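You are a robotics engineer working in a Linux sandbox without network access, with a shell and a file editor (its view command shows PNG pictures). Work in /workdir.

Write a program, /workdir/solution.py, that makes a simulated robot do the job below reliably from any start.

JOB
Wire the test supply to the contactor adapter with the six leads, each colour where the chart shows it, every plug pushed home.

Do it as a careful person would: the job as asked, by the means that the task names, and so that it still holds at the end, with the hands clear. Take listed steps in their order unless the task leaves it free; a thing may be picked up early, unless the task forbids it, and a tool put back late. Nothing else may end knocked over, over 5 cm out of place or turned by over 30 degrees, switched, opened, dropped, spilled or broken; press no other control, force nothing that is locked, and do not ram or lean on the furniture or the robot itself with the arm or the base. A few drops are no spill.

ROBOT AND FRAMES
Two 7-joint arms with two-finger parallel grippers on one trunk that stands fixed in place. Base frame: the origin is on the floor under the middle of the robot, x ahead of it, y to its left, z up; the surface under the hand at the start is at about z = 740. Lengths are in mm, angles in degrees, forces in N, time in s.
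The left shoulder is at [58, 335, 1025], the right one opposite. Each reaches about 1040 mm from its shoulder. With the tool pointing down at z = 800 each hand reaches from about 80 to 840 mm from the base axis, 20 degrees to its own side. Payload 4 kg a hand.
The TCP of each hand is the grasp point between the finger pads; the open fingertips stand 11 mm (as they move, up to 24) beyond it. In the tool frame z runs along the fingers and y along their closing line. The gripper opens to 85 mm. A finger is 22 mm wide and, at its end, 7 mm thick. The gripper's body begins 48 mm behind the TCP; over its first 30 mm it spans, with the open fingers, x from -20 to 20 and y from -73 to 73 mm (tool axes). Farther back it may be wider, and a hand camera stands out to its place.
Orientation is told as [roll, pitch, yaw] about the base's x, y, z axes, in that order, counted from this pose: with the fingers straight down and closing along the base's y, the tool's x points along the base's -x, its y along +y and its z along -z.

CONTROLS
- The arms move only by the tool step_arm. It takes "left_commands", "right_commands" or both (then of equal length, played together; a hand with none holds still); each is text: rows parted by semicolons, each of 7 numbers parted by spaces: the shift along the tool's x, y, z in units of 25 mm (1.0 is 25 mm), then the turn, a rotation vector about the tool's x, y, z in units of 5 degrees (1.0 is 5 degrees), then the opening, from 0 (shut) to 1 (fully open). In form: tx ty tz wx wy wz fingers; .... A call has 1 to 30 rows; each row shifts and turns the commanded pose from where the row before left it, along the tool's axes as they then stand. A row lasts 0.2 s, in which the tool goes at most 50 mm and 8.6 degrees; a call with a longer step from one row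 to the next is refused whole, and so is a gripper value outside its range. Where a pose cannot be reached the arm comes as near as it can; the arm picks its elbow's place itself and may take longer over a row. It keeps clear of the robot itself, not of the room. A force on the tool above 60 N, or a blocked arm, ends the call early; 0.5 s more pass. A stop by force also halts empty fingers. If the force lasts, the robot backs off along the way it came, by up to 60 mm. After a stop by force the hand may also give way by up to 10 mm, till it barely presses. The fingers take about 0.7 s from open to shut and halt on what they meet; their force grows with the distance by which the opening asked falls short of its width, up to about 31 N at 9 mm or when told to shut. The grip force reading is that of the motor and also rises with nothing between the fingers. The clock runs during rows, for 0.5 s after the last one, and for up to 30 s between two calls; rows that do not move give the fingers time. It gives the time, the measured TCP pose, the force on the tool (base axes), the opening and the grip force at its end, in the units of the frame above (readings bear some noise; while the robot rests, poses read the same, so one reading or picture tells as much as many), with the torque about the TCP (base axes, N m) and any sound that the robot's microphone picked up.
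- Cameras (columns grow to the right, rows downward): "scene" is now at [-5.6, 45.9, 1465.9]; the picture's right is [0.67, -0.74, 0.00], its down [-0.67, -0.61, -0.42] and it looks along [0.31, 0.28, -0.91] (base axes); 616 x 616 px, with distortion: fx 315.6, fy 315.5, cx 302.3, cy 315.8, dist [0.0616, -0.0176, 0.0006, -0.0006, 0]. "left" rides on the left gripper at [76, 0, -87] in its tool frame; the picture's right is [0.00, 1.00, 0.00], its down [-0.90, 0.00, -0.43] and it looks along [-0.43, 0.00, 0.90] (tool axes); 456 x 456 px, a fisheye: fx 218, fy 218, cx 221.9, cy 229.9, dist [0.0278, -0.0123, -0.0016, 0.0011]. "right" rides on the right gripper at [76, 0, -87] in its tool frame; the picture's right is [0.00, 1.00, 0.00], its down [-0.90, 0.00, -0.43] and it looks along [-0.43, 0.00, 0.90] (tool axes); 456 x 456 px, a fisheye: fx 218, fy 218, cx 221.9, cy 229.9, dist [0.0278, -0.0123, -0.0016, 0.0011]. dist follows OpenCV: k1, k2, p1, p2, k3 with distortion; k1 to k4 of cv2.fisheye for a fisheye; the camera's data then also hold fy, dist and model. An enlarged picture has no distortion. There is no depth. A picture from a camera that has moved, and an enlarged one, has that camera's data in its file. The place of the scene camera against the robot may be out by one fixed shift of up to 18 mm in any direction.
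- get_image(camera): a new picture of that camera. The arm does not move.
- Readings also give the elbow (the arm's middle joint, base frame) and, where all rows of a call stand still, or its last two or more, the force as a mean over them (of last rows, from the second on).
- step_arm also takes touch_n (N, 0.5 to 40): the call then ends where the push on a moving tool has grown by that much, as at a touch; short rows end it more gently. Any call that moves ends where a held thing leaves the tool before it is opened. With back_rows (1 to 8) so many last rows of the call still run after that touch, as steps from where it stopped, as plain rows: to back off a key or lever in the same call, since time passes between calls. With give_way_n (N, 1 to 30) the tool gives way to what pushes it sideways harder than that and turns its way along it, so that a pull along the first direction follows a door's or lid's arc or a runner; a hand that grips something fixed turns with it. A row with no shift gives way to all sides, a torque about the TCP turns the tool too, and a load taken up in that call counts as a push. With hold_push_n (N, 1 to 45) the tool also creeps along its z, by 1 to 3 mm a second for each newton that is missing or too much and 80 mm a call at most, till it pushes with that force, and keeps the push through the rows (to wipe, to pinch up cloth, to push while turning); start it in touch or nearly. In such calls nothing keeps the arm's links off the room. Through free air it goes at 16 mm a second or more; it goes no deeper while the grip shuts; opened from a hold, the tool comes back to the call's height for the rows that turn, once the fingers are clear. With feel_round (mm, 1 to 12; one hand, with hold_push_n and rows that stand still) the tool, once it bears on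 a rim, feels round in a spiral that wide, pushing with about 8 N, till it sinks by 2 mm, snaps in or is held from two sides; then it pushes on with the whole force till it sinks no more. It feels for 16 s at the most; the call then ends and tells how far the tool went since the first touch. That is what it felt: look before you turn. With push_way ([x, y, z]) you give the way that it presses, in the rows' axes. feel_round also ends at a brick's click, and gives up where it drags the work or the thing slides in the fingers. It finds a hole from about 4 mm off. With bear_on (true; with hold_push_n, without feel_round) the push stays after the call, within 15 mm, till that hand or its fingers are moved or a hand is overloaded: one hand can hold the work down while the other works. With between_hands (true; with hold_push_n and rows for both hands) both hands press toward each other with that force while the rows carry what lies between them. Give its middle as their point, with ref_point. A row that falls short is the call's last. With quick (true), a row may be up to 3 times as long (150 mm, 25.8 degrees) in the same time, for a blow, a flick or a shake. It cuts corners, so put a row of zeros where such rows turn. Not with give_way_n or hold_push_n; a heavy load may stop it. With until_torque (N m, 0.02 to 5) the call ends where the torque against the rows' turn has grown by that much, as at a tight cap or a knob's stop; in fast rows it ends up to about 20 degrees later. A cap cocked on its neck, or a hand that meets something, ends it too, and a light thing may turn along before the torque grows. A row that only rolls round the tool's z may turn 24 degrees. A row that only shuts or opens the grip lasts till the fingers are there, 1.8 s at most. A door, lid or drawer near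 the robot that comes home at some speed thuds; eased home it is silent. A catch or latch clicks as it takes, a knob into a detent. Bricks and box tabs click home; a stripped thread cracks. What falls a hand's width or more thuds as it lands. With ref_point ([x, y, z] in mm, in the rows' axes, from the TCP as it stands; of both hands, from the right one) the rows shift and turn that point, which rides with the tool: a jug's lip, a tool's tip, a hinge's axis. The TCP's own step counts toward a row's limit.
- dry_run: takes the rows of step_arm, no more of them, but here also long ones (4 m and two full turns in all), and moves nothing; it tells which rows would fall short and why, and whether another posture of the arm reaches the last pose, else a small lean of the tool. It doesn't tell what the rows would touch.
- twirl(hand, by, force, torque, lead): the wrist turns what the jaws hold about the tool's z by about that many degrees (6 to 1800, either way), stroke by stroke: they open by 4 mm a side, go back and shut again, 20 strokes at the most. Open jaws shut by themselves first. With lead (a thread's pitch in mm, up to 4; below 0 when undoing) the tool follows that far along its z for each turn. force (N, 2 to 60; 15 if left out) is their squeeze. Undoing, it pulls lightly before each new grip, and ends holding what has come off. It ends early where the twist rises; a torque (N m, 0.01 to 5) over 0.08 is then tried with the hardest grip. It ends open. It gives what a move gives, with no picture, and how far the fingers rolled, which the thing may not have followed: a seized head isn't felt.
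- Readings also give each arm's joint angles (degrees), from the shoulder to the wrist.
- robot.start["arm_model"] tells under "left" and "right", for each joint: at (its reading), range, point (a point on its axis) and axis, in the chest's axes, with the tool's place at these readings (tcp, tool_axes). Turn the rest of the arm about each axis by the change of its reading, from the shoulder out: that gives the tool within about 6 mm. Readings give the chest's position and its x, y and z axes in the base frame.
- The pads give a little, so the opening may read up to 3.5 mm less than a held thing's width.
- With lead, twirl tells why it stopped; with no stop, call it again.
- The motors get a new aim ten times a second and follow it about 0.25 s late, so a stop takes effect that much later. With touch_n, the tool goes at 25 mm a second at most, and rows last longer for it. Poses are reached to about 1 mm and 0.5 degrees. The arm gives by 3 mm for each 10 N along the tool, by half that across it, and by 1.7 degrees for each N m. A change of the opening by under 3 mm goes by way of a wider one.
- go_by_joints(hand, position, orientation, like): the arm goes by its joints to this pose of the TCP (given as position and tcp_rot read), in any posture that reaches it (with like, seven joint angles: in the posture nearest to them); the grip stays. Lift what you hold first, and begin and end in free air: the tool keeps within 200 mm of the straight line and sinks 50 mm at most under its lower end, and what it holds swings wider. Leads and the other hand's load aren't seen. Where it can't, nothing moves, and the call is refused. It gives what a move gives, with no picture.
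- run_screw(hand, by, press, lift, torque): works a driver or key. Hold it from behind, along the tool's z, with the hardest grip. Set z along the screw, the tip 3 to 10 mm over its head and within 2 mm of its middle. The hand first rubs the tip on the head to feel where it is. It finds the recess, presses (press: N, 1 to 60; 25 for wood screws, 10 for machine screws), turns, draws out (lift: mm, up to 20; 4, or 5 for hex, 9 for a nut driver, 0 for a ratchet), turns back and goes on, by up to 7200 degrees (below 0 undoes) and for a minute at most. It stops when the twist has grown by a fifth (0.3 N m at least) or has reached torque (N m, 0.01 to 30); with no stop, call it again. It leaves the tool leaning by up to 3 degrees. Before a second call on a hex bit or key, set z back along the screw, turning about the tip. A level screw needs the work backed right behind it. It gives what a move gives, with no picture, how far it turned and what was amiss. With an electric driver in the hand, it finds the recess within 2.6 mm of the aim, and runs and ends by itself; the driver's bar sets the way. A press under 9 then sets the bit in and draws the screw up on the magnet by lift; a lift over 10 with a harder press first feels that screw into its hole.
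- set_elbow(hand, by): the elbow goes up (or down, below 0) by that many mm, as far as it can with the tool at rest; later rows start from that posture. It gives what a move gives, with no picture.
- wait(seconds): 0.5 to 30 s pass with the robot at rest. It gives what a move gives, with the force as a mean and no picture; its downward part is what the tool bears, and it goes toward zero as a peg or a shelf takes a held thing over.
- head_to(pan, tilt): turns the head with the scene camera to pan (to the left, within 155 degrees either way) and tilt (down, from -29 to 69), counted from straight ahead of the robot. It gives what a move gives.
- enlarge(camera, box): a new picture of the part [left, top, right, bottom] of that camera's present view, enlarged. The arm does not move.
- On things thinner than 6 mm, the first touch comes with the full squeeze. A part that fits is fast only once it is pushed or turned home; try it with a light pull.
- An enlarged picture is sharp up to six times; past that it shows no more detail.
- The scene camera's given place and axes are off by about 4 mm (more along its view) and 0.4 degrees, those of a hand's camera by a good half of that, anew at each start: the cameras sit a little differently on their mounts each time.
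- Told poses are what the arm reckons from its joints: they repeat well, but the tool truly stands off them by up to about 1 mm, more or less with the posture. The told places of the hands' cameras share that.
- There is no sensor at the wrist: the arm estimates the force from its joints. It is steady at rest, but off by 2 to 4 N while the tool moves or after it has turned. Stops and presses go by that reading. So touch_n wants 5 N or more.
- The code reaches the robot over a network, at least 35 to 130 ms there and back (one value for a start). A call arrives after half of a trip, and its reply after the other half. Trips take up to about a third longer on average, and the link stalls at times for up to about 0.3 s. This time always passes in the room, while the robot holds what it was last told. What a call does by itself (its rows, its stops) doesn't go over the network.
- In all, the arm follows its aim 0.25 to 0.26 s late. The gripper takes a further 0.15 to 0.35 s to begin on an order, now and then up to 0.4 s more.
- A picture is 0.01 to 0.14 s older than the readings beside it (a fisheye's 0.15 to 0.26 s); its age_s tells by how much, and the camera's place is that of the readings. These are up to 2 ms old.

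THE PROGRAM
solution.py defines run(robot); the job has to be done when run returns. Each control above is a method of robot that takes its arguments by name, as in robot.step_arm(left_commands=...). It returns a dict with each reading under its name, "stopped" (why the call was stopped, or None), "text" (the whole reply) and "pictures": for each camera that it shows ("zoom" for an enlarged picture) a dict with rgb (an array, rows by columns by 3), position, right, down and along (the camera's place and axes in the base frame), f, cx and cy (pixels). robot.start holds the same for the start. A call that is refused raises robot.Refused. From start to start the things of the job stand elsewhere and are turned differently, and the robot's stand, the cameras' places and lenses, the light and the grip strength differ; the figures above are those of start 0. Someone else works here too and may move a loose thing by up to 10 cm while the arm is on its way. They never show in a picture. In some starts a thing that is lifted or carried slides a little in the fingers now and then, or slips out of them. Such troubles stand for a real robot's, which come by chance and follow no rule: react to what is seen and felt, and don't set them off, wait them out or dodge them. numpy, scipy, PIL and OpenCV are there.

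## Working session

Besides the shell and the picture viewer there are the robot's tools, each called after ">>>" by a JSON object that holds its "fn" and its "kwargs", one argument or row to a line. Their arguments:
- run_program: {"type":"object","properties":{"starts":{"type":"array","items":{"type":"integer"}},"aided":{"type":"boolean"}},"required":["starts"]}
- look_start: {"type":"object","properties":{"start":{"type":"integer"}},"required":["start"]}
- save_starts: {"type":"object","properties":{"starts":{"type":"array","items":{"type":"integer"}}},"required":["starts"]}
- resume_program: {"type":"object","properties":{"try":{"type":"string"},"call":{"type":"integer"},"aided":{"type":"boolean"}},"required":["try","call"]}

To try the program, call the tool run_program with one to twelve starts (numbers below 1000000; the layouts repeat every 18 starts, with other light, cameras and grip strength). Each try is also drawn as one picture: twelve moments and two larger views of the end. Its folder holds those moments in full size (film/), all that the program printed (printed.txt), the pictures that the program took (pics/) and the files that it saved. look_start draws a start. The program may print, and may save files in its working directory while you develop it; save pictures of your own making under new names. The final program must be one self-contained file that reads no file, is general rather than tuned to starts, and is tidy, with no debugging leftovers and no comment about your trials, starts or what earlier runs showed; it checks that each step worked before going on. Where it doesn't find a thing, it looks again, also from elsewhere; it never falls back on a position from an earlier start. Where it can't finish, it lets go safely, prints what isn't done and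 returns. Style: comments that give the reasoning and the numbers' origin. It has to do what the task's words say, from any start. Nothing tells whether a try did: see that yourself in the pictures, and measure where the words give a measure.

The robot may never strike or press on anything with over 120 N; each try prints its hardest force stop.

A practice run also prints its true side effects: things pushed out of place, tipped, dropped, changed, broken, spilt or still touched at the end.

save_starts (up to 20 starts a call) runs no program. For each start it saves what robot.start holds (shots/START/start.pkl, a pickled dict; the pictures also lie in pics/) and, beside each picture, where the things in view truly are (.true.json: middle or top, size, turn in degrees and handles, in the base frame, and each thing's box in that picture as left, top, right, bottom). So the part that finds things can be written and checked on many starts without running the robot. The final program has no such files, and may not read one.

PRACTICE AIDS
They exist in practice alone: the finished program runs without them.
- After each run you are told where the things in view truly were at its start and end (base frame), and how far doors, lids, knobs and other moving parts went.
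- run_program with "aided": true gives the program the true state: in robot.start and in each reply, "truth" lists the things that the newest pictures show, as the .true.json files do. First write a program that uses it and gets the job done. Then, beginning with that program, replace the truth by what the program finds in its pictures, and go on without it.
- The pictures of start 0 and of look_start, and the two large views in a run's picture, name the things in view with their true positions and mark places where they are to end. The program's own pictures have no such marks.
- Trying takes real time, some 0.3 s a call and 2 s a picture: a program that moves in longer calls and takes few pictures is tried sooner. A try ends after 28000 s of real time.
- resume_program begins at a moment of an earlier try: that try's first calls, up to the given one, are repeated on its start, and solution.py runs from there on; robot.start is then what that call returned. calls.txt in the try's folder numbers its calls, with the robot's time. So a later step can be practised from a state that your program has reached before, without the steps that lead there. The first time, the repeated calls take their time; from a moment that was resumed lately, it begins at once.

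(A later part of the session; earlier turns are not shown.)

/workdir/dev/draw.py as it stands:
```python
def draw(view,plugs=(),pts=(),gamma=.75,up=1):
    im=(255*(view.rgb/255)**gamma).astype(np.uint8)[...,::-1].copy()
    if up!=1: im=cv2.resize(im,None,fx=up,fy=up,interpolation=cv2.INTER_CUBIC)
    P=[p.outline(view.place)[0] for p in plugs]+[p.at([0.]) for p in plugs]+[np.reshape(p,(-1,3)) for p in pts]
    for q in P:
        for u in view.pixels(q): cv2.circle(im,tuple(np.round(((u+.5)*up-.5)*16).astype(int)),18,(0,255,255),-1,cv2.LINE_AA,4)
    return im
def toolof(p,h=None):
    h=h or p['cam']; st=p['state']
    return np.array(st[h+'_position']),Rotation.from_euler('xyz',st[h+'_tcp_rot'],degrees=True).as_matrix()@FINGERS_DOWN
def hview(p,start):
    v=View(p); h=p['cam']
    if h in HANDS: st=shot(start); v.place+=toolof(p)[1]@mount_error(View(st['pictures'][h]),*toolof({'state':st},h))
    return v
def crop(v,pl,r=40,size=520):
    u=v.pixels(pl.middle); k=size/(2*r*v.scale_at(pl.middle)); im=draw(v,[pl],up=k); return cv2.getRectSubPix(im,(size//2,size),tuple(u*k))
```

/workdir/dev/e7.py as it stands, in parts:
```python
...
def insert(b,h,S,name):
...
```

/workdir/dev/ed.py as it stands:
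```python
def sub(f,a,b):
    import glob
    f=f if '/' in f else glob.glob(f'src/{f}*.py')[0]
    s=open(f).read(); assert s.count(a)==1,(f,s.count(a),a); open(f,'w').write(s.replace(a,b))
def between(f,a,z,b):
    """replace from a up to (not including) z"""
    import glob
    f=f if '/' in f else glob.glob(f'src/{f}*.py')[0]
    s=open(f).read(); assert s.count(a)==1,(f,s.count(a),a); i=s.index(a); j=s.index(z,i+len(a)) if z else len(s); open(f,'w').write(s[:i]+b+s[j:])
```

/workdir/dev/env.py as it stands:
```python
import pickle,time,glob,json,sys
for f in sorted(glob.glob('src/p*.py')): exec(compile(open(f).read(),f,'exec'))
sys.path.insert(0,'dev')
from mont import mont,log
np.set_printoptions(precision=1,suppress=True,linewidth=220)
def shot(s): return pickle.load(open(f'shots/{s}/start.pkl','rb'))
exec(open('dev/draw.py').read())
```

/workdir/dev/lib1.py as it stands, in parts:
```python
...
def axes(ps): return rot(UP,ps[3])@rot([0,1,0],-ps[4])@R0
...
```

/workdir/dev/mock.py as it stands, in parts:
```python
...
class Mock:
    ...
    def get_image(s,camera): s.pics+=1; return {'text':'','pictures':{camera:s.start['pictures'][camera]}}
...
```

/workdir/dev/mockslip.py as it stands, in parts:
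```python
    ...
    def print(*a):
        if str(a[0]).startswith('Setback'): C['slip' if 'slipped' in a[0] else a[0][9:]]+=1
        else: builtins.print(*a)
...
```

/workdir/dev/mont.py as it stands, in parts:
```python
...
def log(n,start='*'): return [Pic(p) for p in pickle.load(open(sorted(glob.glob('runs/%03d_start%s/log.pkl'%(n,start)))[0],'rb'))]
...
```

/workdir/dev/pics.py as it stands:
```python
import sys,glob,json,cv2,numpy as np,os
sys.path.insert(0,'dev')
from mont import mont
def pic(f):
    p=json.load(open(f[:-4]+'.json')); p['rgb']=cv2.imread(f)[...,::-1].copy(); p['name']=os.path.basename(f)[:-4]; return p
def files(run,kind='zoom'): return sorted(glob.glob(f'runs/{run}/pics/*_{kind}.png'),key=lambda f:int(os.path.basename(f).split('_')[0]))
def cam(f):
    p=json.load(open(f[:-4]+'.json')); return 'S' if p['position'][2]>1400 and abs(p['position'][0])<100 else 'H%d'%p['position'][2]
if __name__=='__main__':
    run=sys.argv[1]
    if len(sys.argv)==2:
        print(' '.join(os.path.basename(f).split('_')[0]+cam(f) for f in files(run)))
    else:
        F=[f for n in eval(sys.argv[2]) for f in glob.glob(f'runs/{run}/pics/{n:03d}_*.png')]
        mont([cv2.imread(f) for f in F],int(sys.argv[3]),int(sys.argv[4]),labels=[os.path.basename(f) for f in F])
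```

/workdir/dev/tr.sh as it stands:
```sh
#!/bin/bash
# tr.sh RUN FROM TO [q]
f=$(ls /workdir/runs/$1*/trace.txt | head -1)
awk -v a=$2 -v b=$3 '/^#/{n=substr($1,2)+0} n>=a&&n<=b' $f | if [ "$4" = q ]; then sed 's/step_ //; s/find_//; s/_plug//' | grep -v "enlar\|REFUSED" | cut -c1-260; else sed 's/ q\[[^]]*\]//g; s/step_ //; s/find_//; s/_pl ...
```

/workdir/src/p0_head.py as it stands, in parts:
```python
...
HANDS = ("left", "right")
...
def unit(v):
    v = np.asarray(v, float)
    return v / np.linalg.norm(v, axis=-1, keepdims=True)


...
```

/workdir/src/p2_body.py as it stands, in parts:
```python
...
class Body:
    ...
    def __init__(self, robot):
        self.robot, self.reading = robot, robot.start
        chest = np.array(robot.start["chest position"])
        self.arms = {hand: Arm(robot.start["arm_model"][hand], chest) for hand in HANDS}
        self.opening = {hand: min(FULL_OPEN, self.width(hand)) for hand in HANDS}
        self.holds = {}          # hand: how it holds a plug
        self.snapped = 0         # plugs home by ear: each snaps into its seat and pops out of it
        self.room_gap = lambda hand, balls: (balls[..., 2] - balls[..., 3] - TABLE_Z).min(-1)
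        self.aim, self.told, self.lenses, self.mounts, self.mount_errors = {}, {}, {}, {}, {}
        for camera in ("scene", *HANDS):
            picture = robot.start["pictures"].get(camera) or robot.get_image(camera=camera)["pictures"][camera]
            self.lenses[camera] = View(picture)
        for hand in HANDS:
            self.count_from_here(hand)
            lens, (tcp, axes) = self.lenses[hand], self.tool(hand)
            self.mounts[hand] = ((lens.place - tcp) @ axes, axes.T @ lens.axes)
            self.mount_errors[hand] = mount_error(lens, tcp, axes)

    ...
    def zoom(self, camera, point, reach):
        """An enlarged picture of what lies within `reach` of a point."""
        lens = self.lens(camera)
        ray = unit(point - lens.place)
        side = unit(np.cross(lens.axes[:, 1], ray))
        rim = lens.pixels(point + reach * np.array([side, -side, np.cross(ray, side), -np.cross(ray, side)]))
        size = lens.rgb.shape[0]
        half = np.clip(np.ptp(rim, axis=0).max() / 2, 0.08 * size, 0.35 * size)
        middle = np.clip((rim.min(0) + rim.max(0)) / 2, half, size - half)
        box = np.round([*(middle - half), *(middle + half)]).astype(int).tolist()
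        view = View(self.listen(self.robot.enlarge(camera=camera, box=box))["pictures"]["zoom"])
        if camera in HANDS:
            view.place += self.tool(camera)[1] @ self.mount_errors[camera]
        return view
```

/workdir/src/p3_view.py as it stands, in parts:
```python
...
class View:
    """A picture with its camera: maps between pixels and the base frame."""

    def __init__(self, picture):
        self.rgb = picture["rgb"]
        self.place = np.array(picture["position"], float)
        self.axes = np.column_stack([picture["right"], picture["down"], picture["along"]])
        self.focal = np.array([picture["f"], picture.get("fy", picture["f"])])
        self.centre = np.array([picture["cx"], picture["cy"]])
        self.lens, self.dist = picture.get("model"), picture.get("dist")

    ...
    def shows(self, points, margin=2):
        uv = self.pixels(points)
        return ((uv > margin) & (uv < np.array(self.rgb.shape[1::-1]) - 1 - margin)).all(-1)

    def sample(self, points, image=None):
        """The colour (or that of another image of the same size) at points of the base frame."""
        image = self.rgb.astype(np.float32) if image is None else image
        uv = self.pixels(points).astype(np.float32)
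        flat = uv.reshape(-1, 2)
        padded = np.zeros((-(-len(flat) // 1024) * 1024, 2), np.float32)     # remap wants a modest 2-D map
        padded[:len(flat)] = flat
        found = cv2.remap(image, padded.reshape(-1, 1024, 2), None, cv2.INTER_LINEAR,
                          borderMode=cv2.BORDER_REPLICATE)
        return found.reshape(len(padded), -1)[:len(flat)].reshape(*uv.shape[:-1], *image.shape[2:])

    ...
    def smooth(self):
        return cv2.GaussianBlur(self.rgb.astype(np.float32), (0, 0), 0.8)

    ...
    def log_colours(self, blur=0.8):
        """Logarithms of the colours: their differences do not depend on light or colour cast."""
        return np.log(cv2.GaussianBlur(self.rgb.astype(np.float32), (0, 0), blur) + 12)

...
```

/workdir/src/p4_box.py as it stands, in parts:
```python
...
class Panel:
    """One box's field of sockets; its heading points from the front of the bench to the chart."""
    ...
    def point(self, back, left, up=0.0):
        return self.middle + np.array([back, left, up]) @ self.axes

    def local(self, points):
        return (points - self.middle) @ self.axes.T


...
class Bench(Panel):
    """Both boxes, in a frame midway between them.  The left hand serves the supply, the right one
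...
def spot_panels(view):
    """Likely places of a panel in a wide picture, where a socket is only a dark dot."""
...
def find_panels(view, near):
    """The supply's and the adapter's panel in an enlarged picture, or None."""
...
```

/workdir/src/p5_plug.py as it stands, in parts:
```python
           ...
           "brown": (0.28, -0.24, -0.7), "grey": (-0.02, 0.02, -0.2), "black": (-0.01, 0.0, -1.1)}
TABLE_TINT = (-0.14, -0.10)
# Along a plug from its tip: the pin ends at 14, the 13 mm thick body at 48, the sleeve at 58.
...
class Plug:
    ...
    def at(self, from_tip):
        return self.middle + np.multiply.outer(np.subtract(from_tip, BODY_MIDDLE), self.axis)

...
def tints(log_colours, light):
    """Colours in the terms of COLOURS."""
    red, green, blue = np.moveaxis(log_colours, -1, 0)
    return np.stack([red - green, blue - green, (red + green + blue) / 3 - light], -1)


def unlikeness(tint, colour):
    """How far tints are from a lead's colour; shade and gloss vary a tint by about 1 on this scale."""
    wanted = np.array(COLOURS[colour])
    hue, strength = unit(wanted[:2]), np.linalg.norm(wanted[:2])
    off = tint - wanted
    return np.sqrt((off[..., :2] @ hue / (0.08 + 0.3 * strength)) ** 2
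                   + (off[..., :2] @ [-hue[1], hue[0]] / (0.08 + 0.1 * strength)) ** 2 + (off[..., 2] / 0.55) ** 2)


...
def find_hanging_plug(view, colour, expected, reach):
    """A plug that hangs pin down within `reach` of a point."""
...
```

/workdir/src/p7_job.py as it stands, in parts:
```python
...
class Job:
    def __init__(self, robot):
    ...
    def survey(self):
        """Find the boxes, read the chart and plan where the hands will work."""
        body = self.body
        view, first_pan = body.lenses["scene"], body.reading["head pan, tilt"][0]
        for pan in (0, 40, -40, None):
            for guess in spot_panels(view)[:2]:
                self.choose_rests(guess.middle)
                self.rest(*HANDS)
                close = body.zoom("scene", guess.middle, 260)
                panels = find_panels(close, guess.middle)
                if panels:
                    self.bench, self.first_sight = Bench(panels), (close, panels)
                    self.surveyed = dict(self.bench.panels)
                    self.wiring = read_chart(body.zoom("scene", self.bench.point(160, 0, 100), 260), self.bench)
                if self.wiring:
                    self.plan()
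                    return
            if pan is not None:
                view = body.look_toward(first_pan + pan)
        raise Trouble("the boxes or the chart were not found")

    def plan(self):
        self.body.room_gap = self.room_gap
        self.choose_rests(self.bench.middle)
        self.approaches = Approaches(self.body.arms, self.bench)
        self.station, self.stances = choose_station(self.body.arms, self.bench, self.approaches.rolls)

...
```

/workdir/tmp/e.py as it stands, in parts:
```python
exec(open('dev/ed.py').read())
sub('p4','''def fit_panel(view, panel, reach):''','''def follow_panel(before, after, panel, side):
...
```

View /workdir/tmp/b.png

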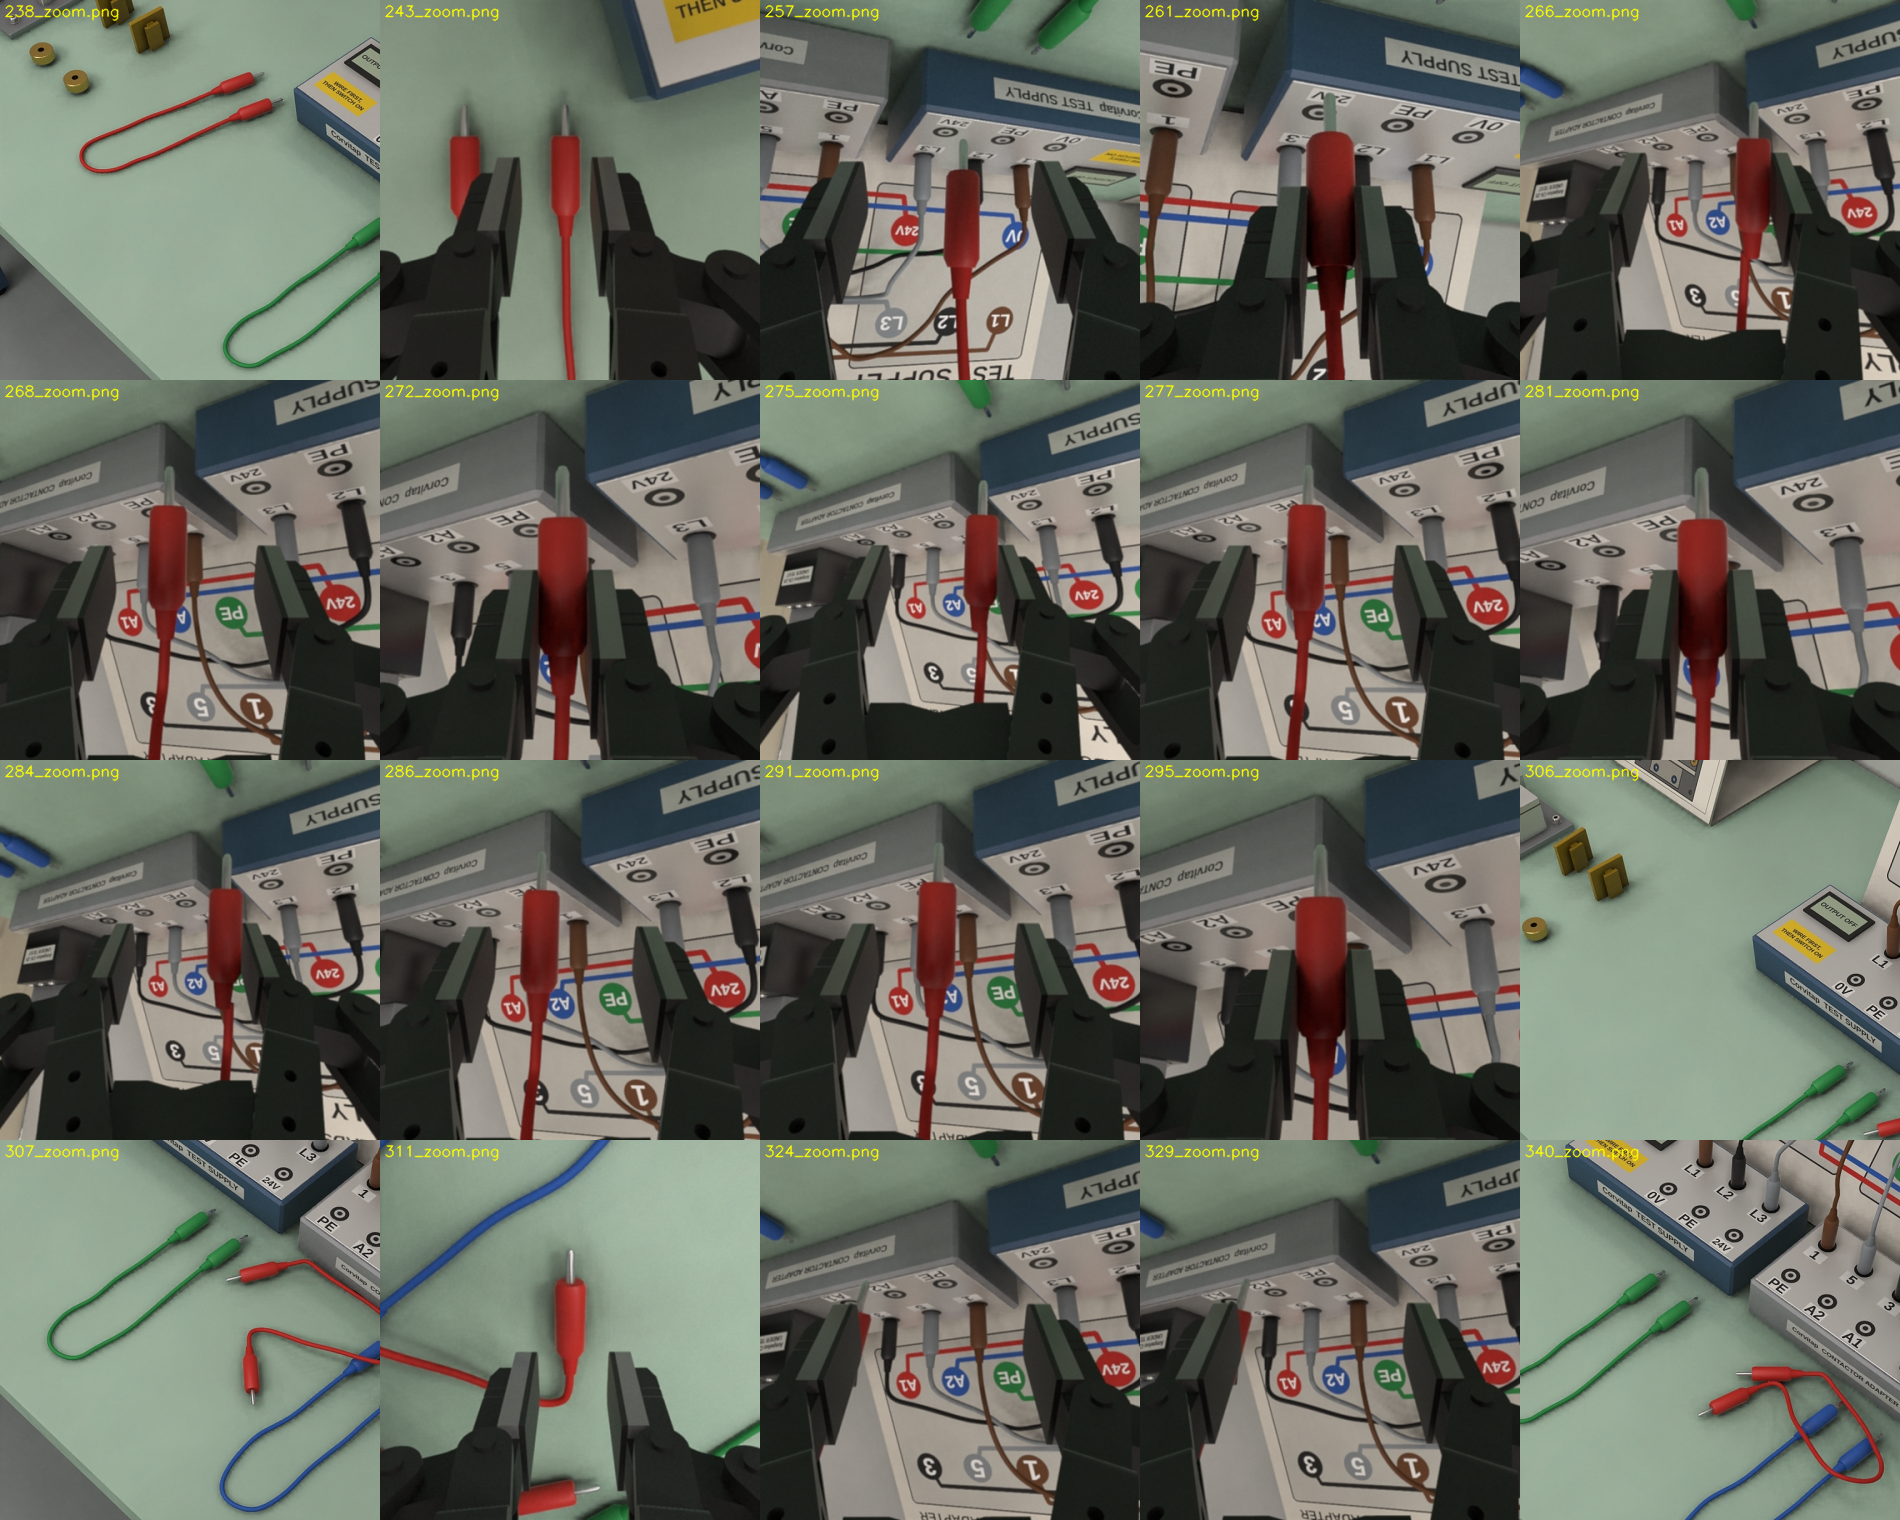

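View /workdir/tmp/a.png

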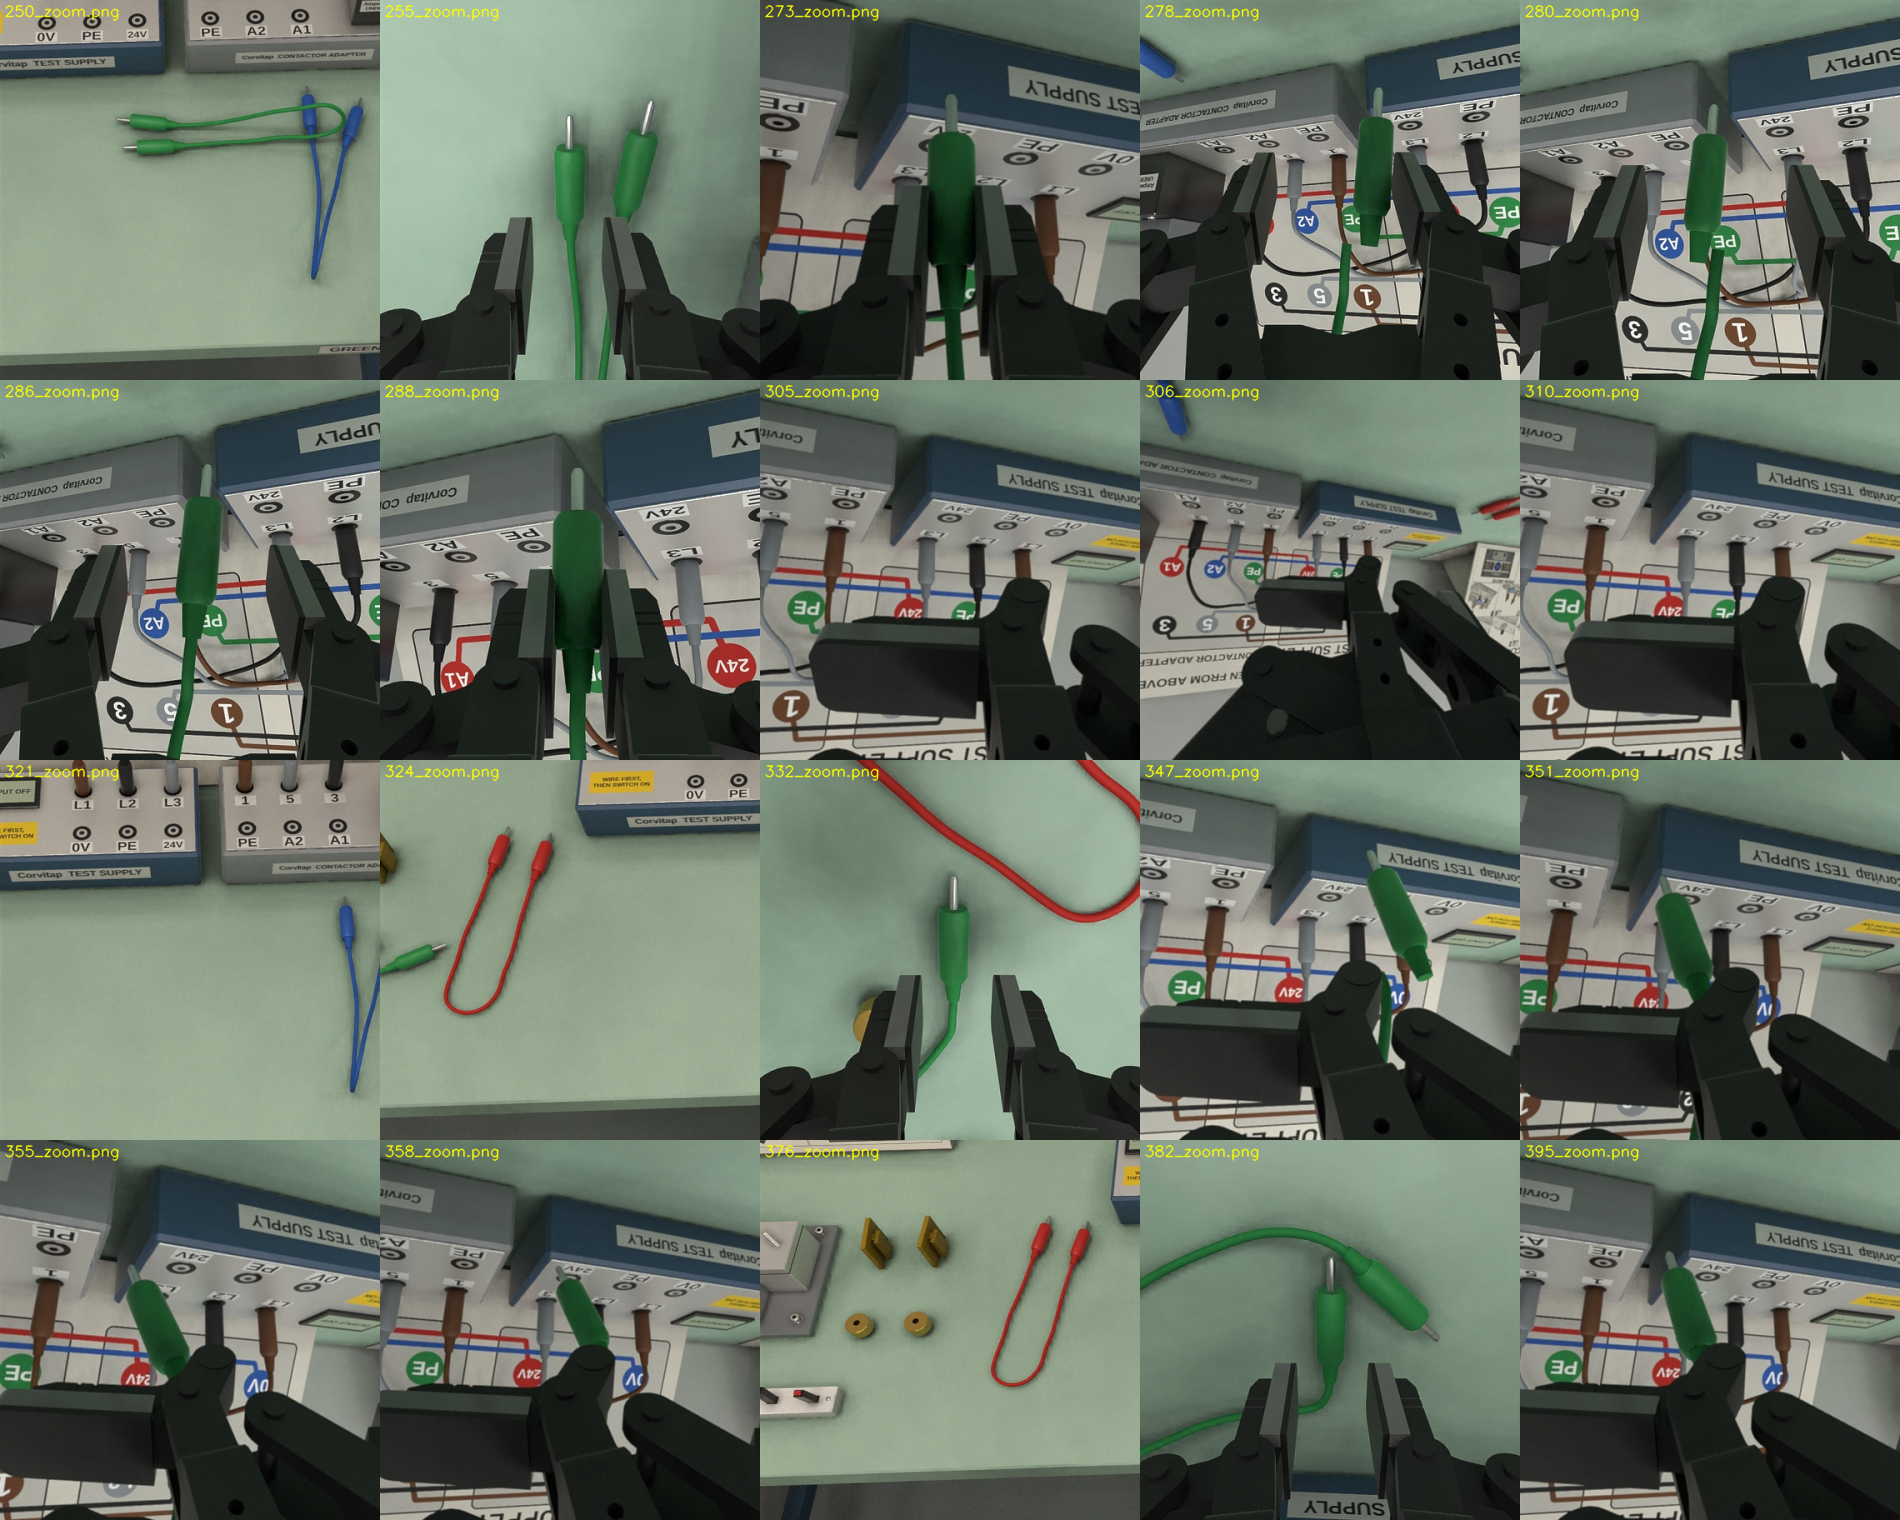

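```bash
cd /workdir; cat >> dev/pics.py <<'E'
E
python3 - <<'E'
import sys; sys.path.insert(0,'dev')
from pics import *
run='038_start13'
C=[l.split() for l in open(f'runs/{run}/calls.txt')]
F=iter(files(run))
for c in C:
    n=os.path.basename(next(F))[:4] if c[3]=='enlarge' else ''
    if 240<=int(c[0])<=275: print(' '.join(c),n,end=' | ')
E
ls runs/038_start13/film; python3 dev/pics.py 038_start13 "[269,271,273,282,284,288,320,322,323,325,326,327]" 4 450
```

```text
240 448.1 s step_arm  | 241 448.2 s enlarge 280_ | 242 449.7 s step_arm  | 243 449.8 s enlarge 282_ | 244 451.3 s step_arm  | 245 451.3 s enlarge 284_ | 246 452.8 s step_arm  | 247 452.9 s enlarge 286_ | 248 454.6 s step_arm  | 249 454.6 s enlarge 288_ | 250 456.7 s step_arm  | 251 458.0 s step_arm  | 252 459.0 s step_arm  | 253 464.6 s step_arm  | 254 468.9 s step_arm  | 255 472.9 s step_arm  | 256 484.2 s step_arm  | 257 486.9 s step_arm  | 258 492.5 s step_arm  | 259 494.9 s go_by_joints  | 260 497.0 s go_by_joints  | 261 499.1 s go_by_joints  | 262 501.4 s go_by_joints  | 263 502.6 s step_arm  | 264 502.7 s enlarge 305_ | 265 503.0 s enlarge 306_ | 266 505.2 s step_arm  | 267 506.6 s step_arm  | 268 507.8 s step_arm  | 269 507.8 s enlarge 310_ | 270 508.1 s enlarge 311_ | 271 512.9 s step_arm  | 272 519.0 s go_by_joints  | 273 520.8 s step_arm  | 274 529.7 s step_arm  | 275 531.1 s step_arm  | 00_0s.png
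01_83s.png
02_187s.png
03_299s.png
04_598s.png
05_923s.png
06_1272s.png
07_1750s.png
08_2388s.png
09_2790s.png
10_3257s.png
11_3767s.png
```

View /workdir/tmp/a.png

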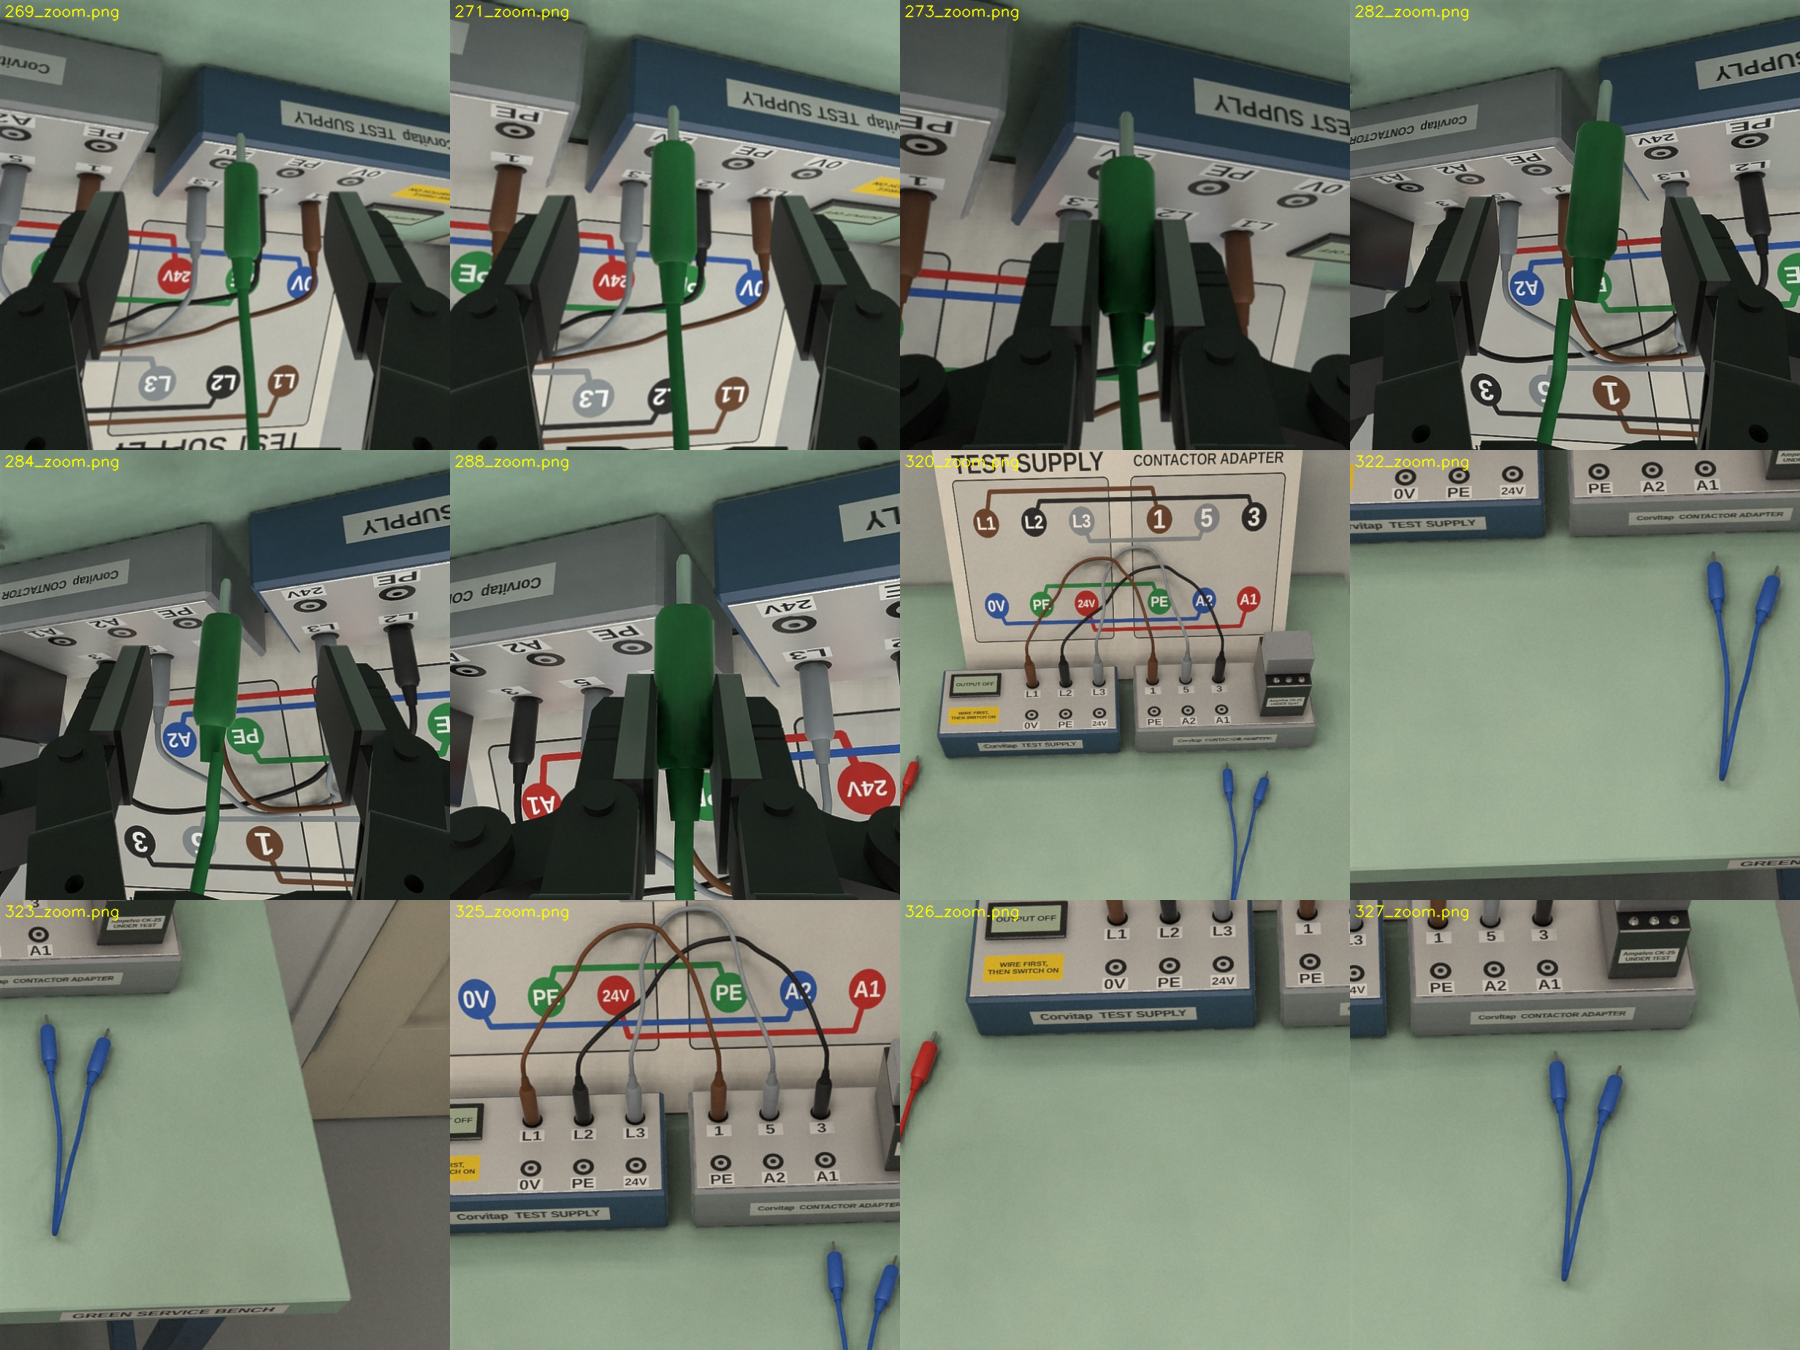

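```bash
cd /workdir; dev/tr.sh 036_start6007 232 248
```

```text
      hanging green [517.4  15.5 842.4] ax [ 0.04 -0.08  1.  ] merit 0.71 vs expected [-16.4  18.3   8.4] off [-7.7 -0.4  0.4]
#233 [455.4] catch<take_anew | l [509.2,18.1,862.2] [-40,-21] F[0.3,-1.4,-1.3] w48.4
      hanging green [518.9  17.7 841.6] ax [ 0.05 -0.09  0.99] merit 0.72 vs expected [ 1.2  2.9 -0.8] off [ 4.8 -1.2  0.6]
#235 [457.1] set_fingers<grip | l [509.6,18.1,862.3] [-40,-21] F[0.6,-1.3,-1.2] w12.5
      held green [516.7  15.8 841.3] ax [ 0.06 -0.02  1.  ] merit 0.55 vs expected [-1.3  0.8 -1.2] off [ 0.6 -0.2  0.3]
#237 [459.2] carry<carry_over | l [475.3,81.4,1002.6] [-20,-22] F[0.7,-13.4,-12.3] w12.5 | r [473.8,-80.6,1013.4] [-23,20] F[-0.3,15.5,11.2] w13.2
#238 [460.8] carry<carry_over | l [563.9,104.9,958.2] [-13,-12] F[-0.6,-25.0,-15.0] w12.5 | r [566.7,-72.9,977.1] [-17,9] F[0.0,25.4,16.4] w12.7
#239 [462.5] connect<next_step | r [595.3,-18.5,898.4] [-42,9] F[-0.9,22.1,35.1] w12.5
      held green [606.3 -16.1 880. ] ax [-0.06 -0.03  1.  ] merit 0.51 vs expected [ 1.7 -0.1  1.5] off [ 0.4 -0.   1. ]
      fit_panel [636.4 -83.3 783. ] hd -0.3 rings 0.5 moved [ 3.4  0.8 -2.4]
#241 [464.0] line_up<hole | r [598.7,-53.7,850.3] [-39,8] F[0.4,0.0,1.0] w0.0 !! heard: thud !! stopped in row 4 (right hand): the held thing left the tool; the commanded
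#242 [465.2] set_fingers<let_go | r [599.0,-53.6,850.6] [-39,8] F[-0.4,-0.1,1.9] w22.8
>>> Setback: the plug slipped out of the right hand.
#243 [467.9] take_freest<withdraw | r [567.1,-58.1,854.3] [-39,8] F[2.6,1.2,-0.8] w22.8
#244 [472.5] take_freest<get_clear | r [515.3,-140.8,858.0] [0,8] F[-2.6,0.4,-0.6] w22.8
#245 [477.6] take_freest<withdraw | r [515.2,-183.9,959.6] [0,8] F[-1.3,-1.4,-2.1] w22.8
#246 [481.8] reach<rest | r [448.1,-313.4,1071.7] [0,-95] F[7.4,-3.1,-4.7] w22.8
#247 [485.8] reach<rest | r [380.6,-443.4,1184.4] [0,162] F[7.7,-5.4,-7.2] w22.8
#248 [497.0] draw<raise_lead | l [490.1,12.3,1194.1] [-18,-20] F[-0.1,1.0,0.0] w12.5
```

```bash
cd /workdir; cp -r src keep/src_037; ls shots | wc -l; ls shots | tr '\n' ' '; cat > dev/b1.py <<'E'
exec(open('dev/env.py').read())
from pics import pic,files
import re
np.set_printoptions(precision=2)
RUNS=[f'037_start{i}' for i in range(12)]+[f'038_start{i}' for i in range(12,18)]
def bench_of(run):
    v=View(pic(f'runs/{run}/pics/000_scene.png')); c=View(pic(files(run)[0]))
    return Bench(find_panels(c,spot_panels(v)[0].middle))
try: B={k:Bench([Panel(*p) for p in v]) for k,v in pickle.load(open('tmp/benches.pkl','rb')).items()}
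except Exception:
    B={r:bench_of(r) for r in RUNS}; pickle.dump({k:[(p.middle,p.heading) for p in b.panels.values()] for k,b in B.items()},open('tmp/benches.pkl','wb'))
E
cat > dev/b2.py <<'E'
exec(open('dev/b1.py').read())
for r in RUNS:
    b=B[r]; G=np.array([b.point(x,y,-45) for x in range(-260,-70,10) for y in range(-250,350,10)])
    s=r[4:]
    for c in ('scene','left','right'):
        v=View(pic(f'runs/{r}/pics/000_{c}.png')); ok=v.shows(G)
        rgb=v.sample(G)[ok]; t=tints(np.log(rgb+1),0)
        s+=f' | {c} {ok.mean():.2f} {np.median(t,0)[:2]} {np.exp(np.median(t,0)[2]):.0f} iq {np.subtract(*np.percentile(t[:,0],[75,25])):.2f}'
    print(s)
E
python3 dev/b2.py
```

```text
19
0 1 10 11 12 13 14 15 16 17 2 3 34 4 5 6 7 8 9 start0 | scene 1.00 [-0.14 -0.1 ] 137 iq 0.02 | left 1.00 [-0.12 -0.07] 138 iq 0.02 | right 1.00 [-0.13 -0.1 ] 164 iq 0.02
start1 | scene 1.00 [-0.26 -0.02] 160 iq 0.01 | left 1.00 [-0.17 -0.07] 151 iq 0.01 | right 1.00 [-0.15 -0.07] 171 iq 0.02
start2 | scene 1.00 [-0.09 -0.16] 157 iq 0.02 | left 1.00 [-0.13 -0.13] 178 iq 0.01 | right 1.00 [-0.14 -0.12] 170 iq 0.02
start3 | scene 1.00 [-0.15 -0.13] 138 iq 0.02 | left 1.00 [-0.14 -0.15] 123 iq 0.02 | right 1.00 [-0.12 -0.14] 167 iq 0.02
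start4 | scene 1.00 [-0.17 -0.07] 164 iq 0.02 | left 1.00 [-0.16 -0.09] 190 iq 0.01 | right 1.00 [-0.18 -0.05] 173 iq 0.01
start5 | scene 1.00 [-0.14 -0.1 ] 154 iq 0.01 | left 1.00 [-0.14 -0.06] 173 iq 0.01 | right 1.00 [-0.12 -0.07] 205 iq 0.02
start6 | scene 1.00 [-0.13 -0.12] 148 iq 0.01 | left 1.00 [-0.11 -0.13] 176 iq 0.01 | right 1.00 [-0.12 -0.12] 169 iq 0.01
start7 | scene 1.00 [-0.12 -0.15] 161 iq 0.02 | left 1.00 [-0.11 -0.16] 166 iq 0.01 | right 1.00 [-0.11 -0.16] 176 iq 0.01
start8 | scene 1.00 [-0.16 -0.08] 172 iq 0.01 | left 1.00 [-0.13 -0.09] 182 iq 0.01 | right 1.00 [-0.17 -0.06] 204 iq 0.05
start9 | scene 1.00 [-0.14 -0.1 ] 144 iq 0.02 | left 1.00 [-0.13 -0.1 ] 157 iq 0.01 | right 1.00 [-0.02 -0.16] 144 iq 0.02
start10 | scene 1.00 [-0.17 -0.06] 147 iq 0.01 | left 1.00 [-0.17 -0.07] 133 iq 0.01 | right 1.00 [-0.14 -0.04] 166 iq 0.01
start11 | scene 1.00 [-0.09 -0.09] 177 iq 0.01 | left 1.00 [-0.13 -0.17] 163 iq 0.02 | right 1.00 [-0.07 -0.17] 205 iq 0.01
start12 | scene 1.00 [-0.19 -0.13] 139 iq 0.02 | left 1.00 [-0.15 -0.13] 152 iq 0.01 | right 1.00 [-0.11 -0.14] 163 iq 0.01
start13 | scene 1.00 [-0.11 -0.16] 148 iq 0.02 | left 1.00 [-0.15 -0.12] 166 iq 0.02 | right 1.00 [-0.14 -0.12] 168 iq 0.02
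start14 | scene 1.00 [-0.11 -0.09] 126 iq 0.02 | left 1.00 [-0.15 -0.09] 141 iq 0.02 | right 1.00 [-0.12 -0.1 ] 137 iq 0.02
start15 | scene 1.00 [-0.17 -0.07] 152 iq 0.01 | left 1.00 [-0.15 -0.1 ] 175 iq 0.01 | right 1.00 [-0.16 -0.08] 203 iq 0.01
start16 | scene 1.00 [-0.14 -0.15] 155 iq 0.02 | left 1.00 [-0.19 -0.1 ] 139 iq 0.02 | right 1.00 [-0.15 -0.11] 155 iq 0.01
start17 | scene 1.00 [-0.1  -0.15] 161 iq 0.01 | left 1.00 [-0.07 -0.15] 180 iq 0.01 | right 1.00 [-0.1  -0.13] 163 iq 0.02
```

```bash
cd /workdir; python3 - <<'E'
exec(open('dev/ed.py').read())
sub('p3','''    def __init__(self, picture):
        self.rgb = picture["rgb"]
''','''    def __init__(self, picture, gains=1.0):
        self.rgb = np.float32(picture["rgb"] * gains)
''')
sub('p3','image = self.rgb.astype(np.float32) if image','image = self.rgb if image')
sub('p3','return cv2.GaussianBlur(self.rgb.astype(np.float32), (0, 0), 0.8)','return cv2.GaussianBlur(self.rgb, (0, 0), 0.8)')
sub('p3','cv2.GaussianBlur(self.rgb.astype(np.float32), (0, 0), blur)','cv2.GaussianBlur(self.rgb, (0, 0), blur)')
sub('p5','''def unlikeness(''','''def colour_gains(view, table):
    """The factors that take a camera's colour cast out, given points of which most show bare table."""
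    seen = view.sample(table, view.log_colours())[view.shows(table)]
    if len(seen) < len(table) / 4:
        return np.ones(3)
    # Casts reach 0.13, and show 7 % weaker in these logarithms than they are.
    red, blue = 1.07 * np.clip(TABLE_TINT - np.median(tints(seen, 0), 0)[:2], -0.2, 0.2)
    return np.exp(np.array([red, 0, blue]) - (red + blue) / 3)


def unlikeness(''')
sub('p5','TABLE_TINT = (-0.14, -0.10)','TABLE_TINT = (-0.13, -0.10)')
sub('p2','''        self.aim, self.told, self.lenses, self.mounts, self.mount_errors = {}, {}, {}, {}, {}
        for camera in ("scene", *HANDS):
            picture = robot.start["pictures"].get(camera) or robot.get_image(camera=camera)["pictures"][camera]
            self.lenses[camera] = View(picture)
''','''        self.aim, self.told, self.mounts, self.mount_errors = {}, {}, {}, {}
        self.first_views, self.lenses, self.gains = {}, {}, {}
        for camera in ("scene", *HANDS):
            picture = robot.start["pictures"].get(camera) or robot.get_image(camera=camera)["pictures"][camera]
            self.first_views[camera], self.lenses[camera], self.gains[camera] = View(picture), View(picture), 1.0
''')
sub('p2','''["pictures"]["zoom"])
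''','''["pictures"]["zoom"], self.gains[camera])
''')
sub('p7','''                if self.wiring:
                    self.plan()
''','''                if self.wiring:
                    table = np.array([self.bench.point(back, left, -45)
                                      for back in range(-260, -70, 10) for left in range(-250, 350, 10)])
                    body.gains = {camera: colour_gains(first, table) for camera, first in body.first_views.items()}
                    self.plan()
''')
E
cat >> dev/b1.py <<'E'
def gains_of(r):
    b=B[r]; G=np.array([b.point(x,y,-45) for x in range(-260,-70,10) for y in range(-250,350,10)])
    return {c:colour_gains(View(pic(f'runs/{r}/pics/000_{c}.png')),G) for c in ('scene','left','right')}
def ray(v):
    n=v.rgb.shape[0]; return unit(v.axes@[*((n/2-v.centre)/v.focal),1])
def station_pics(r):
    """hand pictures taken at the station"""
    b=B[r]; out=[]
    for f in files(r):
        j=json.load(open(f[:-4]+'.json')); p=b.local(np.array(j['position']))
        if 865<j['position'][2]<895 and -310<p[0]<-205 and j['along'][2]>-0.7:
            hand='left' if np.array(j['along'])@b.axes[1]<0 else 'right'
            out.append((f,hand))
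    return out
E
cat > dev/b3.py <<'E'
exec(open('dev/b1.py').read())
r='037_start4'; g=gains_of(r); print(g)
for f,hand in station_pics(r):
    n=int(os.path.basename(f).split('_')[0])
    if not 128<=n<=162: continue
    s=f'{n} {hand}'
    for gg in (1.0,g['right']):
        v=View(pic(f),gg); e=v.place+145*ray(v)
        p,m=find_hanging_plug(v,'grey',e,40)
        L=v.log_colours(); t=tints(v.sample(p.at(np.array([18,30,42])),L),np.percentile(L.mean(2),75))
        s+=f' | {m:.2f} {p.middle.round()}'
    print(s,v.rgb.shape,t.ravel())
E
sed -i 's/^import re/import re,os/' dev/b1.py; python3 dev/b3.py
```

```text
{'scene': array([1.04, 1.  , 0.96]), 'left': array([1.02, 1.  , 0.99]), 'right': array([1.05, 1.  , 0.95])}
128 right | 0.22 [588. -32. 850.] | 0.53 [621. -47. 844.] (456, 456, 3) [-0.11 -0.03 -0.81 -0.09 -0.01 -0.72 -0.06  0.01 -0.56]
130 right | 0.23 [707. -63. 877.] | 0.21 [707. -63. 877.] (456, 456, 3) [ 0.01 -0.05  0.14  0.   -0.05  0.15  0.01 -0.05  0.13]
131 right | 0.33 [637. -38. 838.] | 0.36 [622. -48. 839.] (456, 456, 3) [-0.11 -0.04 -0.66 -0.09 -0.02 -0.73 -0.08 -0.   -0.78]
133 right | 0.22 [588. -31. 850.] | 0.53 [621. -47. 844.] (456, 456, 3) [-0.12 -0.03 -0.87 -0.09 -0.01 -0.73 -0.06  0.01 -0.57]
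135 right | 0.24 [691. -60. 875.] | 0.23 [696. -61. 878.] (456, 456, 3) [ 0.01 -0.05  0.13  0.   -0.05  0.14  0.01 -0.04  0.12]
136 right | 0.32 [692. -60. 879.] | 0.36 [624. -49. 838.] (456, 456, 3) [-0.11 -0.03 -0.68 -0.09 -0.01 -0.71 -0.07 -0.01 -0.74]
139 right | 0.19 [589. -31. 850.] | 0.52 [622. -48. 844.] (456, 456, 3) [-0.12 -0.04 -0.83 -0.08 -0.   -0.73 -0.06  0.01 -0.57]
140 right | 0.26 [570. -74. 885.] | 0.50 [622. -48. 844.] (456, 456, 3) [-0.12 -0.03 -0.84 -0.09 -0.01 -0.71 -0.06  0.01 -0.53]
144 right | 0.19 [573. -28. 858.] | 0.51 [621. -47. 844.] (456, 456, 3) [-0.12 -0.03 -0.81 -0.09 -0.01 -0.73 -0.06  0.01 -0.57]
146 right | 0.23 [641. -38. 837.] | 0.21 [702. -62. 879.] (456, 456, 3) [-0.   -0.05  0.14  0.01 -0.05  0.14  0.01 -0.05  0.12]
147 right | 0.23 [698.  18. 923.] | 0.22 [698.  18. 923.] (456, 456, 3) [ 0.   -0.05 -0.74 -0.01 -0.03  0.12 -0.01 -0.03  0.14]
161 right | 0.20 [596. -32. 847.] | 0.53 [614. -46. 843.] (456, 456, 3) [-0.14 -0.04 -0.87 -0.08 -0.02 -0.79 -0.06  0.02 -0.6 ]
162 right | 0.28 [572. -31. 858.] | 0.51 [615. -48. 842.] (456, 456, 3) [-0.13 -0.04 -0.87 -0.09 -0.01 -0.8  -0.07  0.   -0.58]
```

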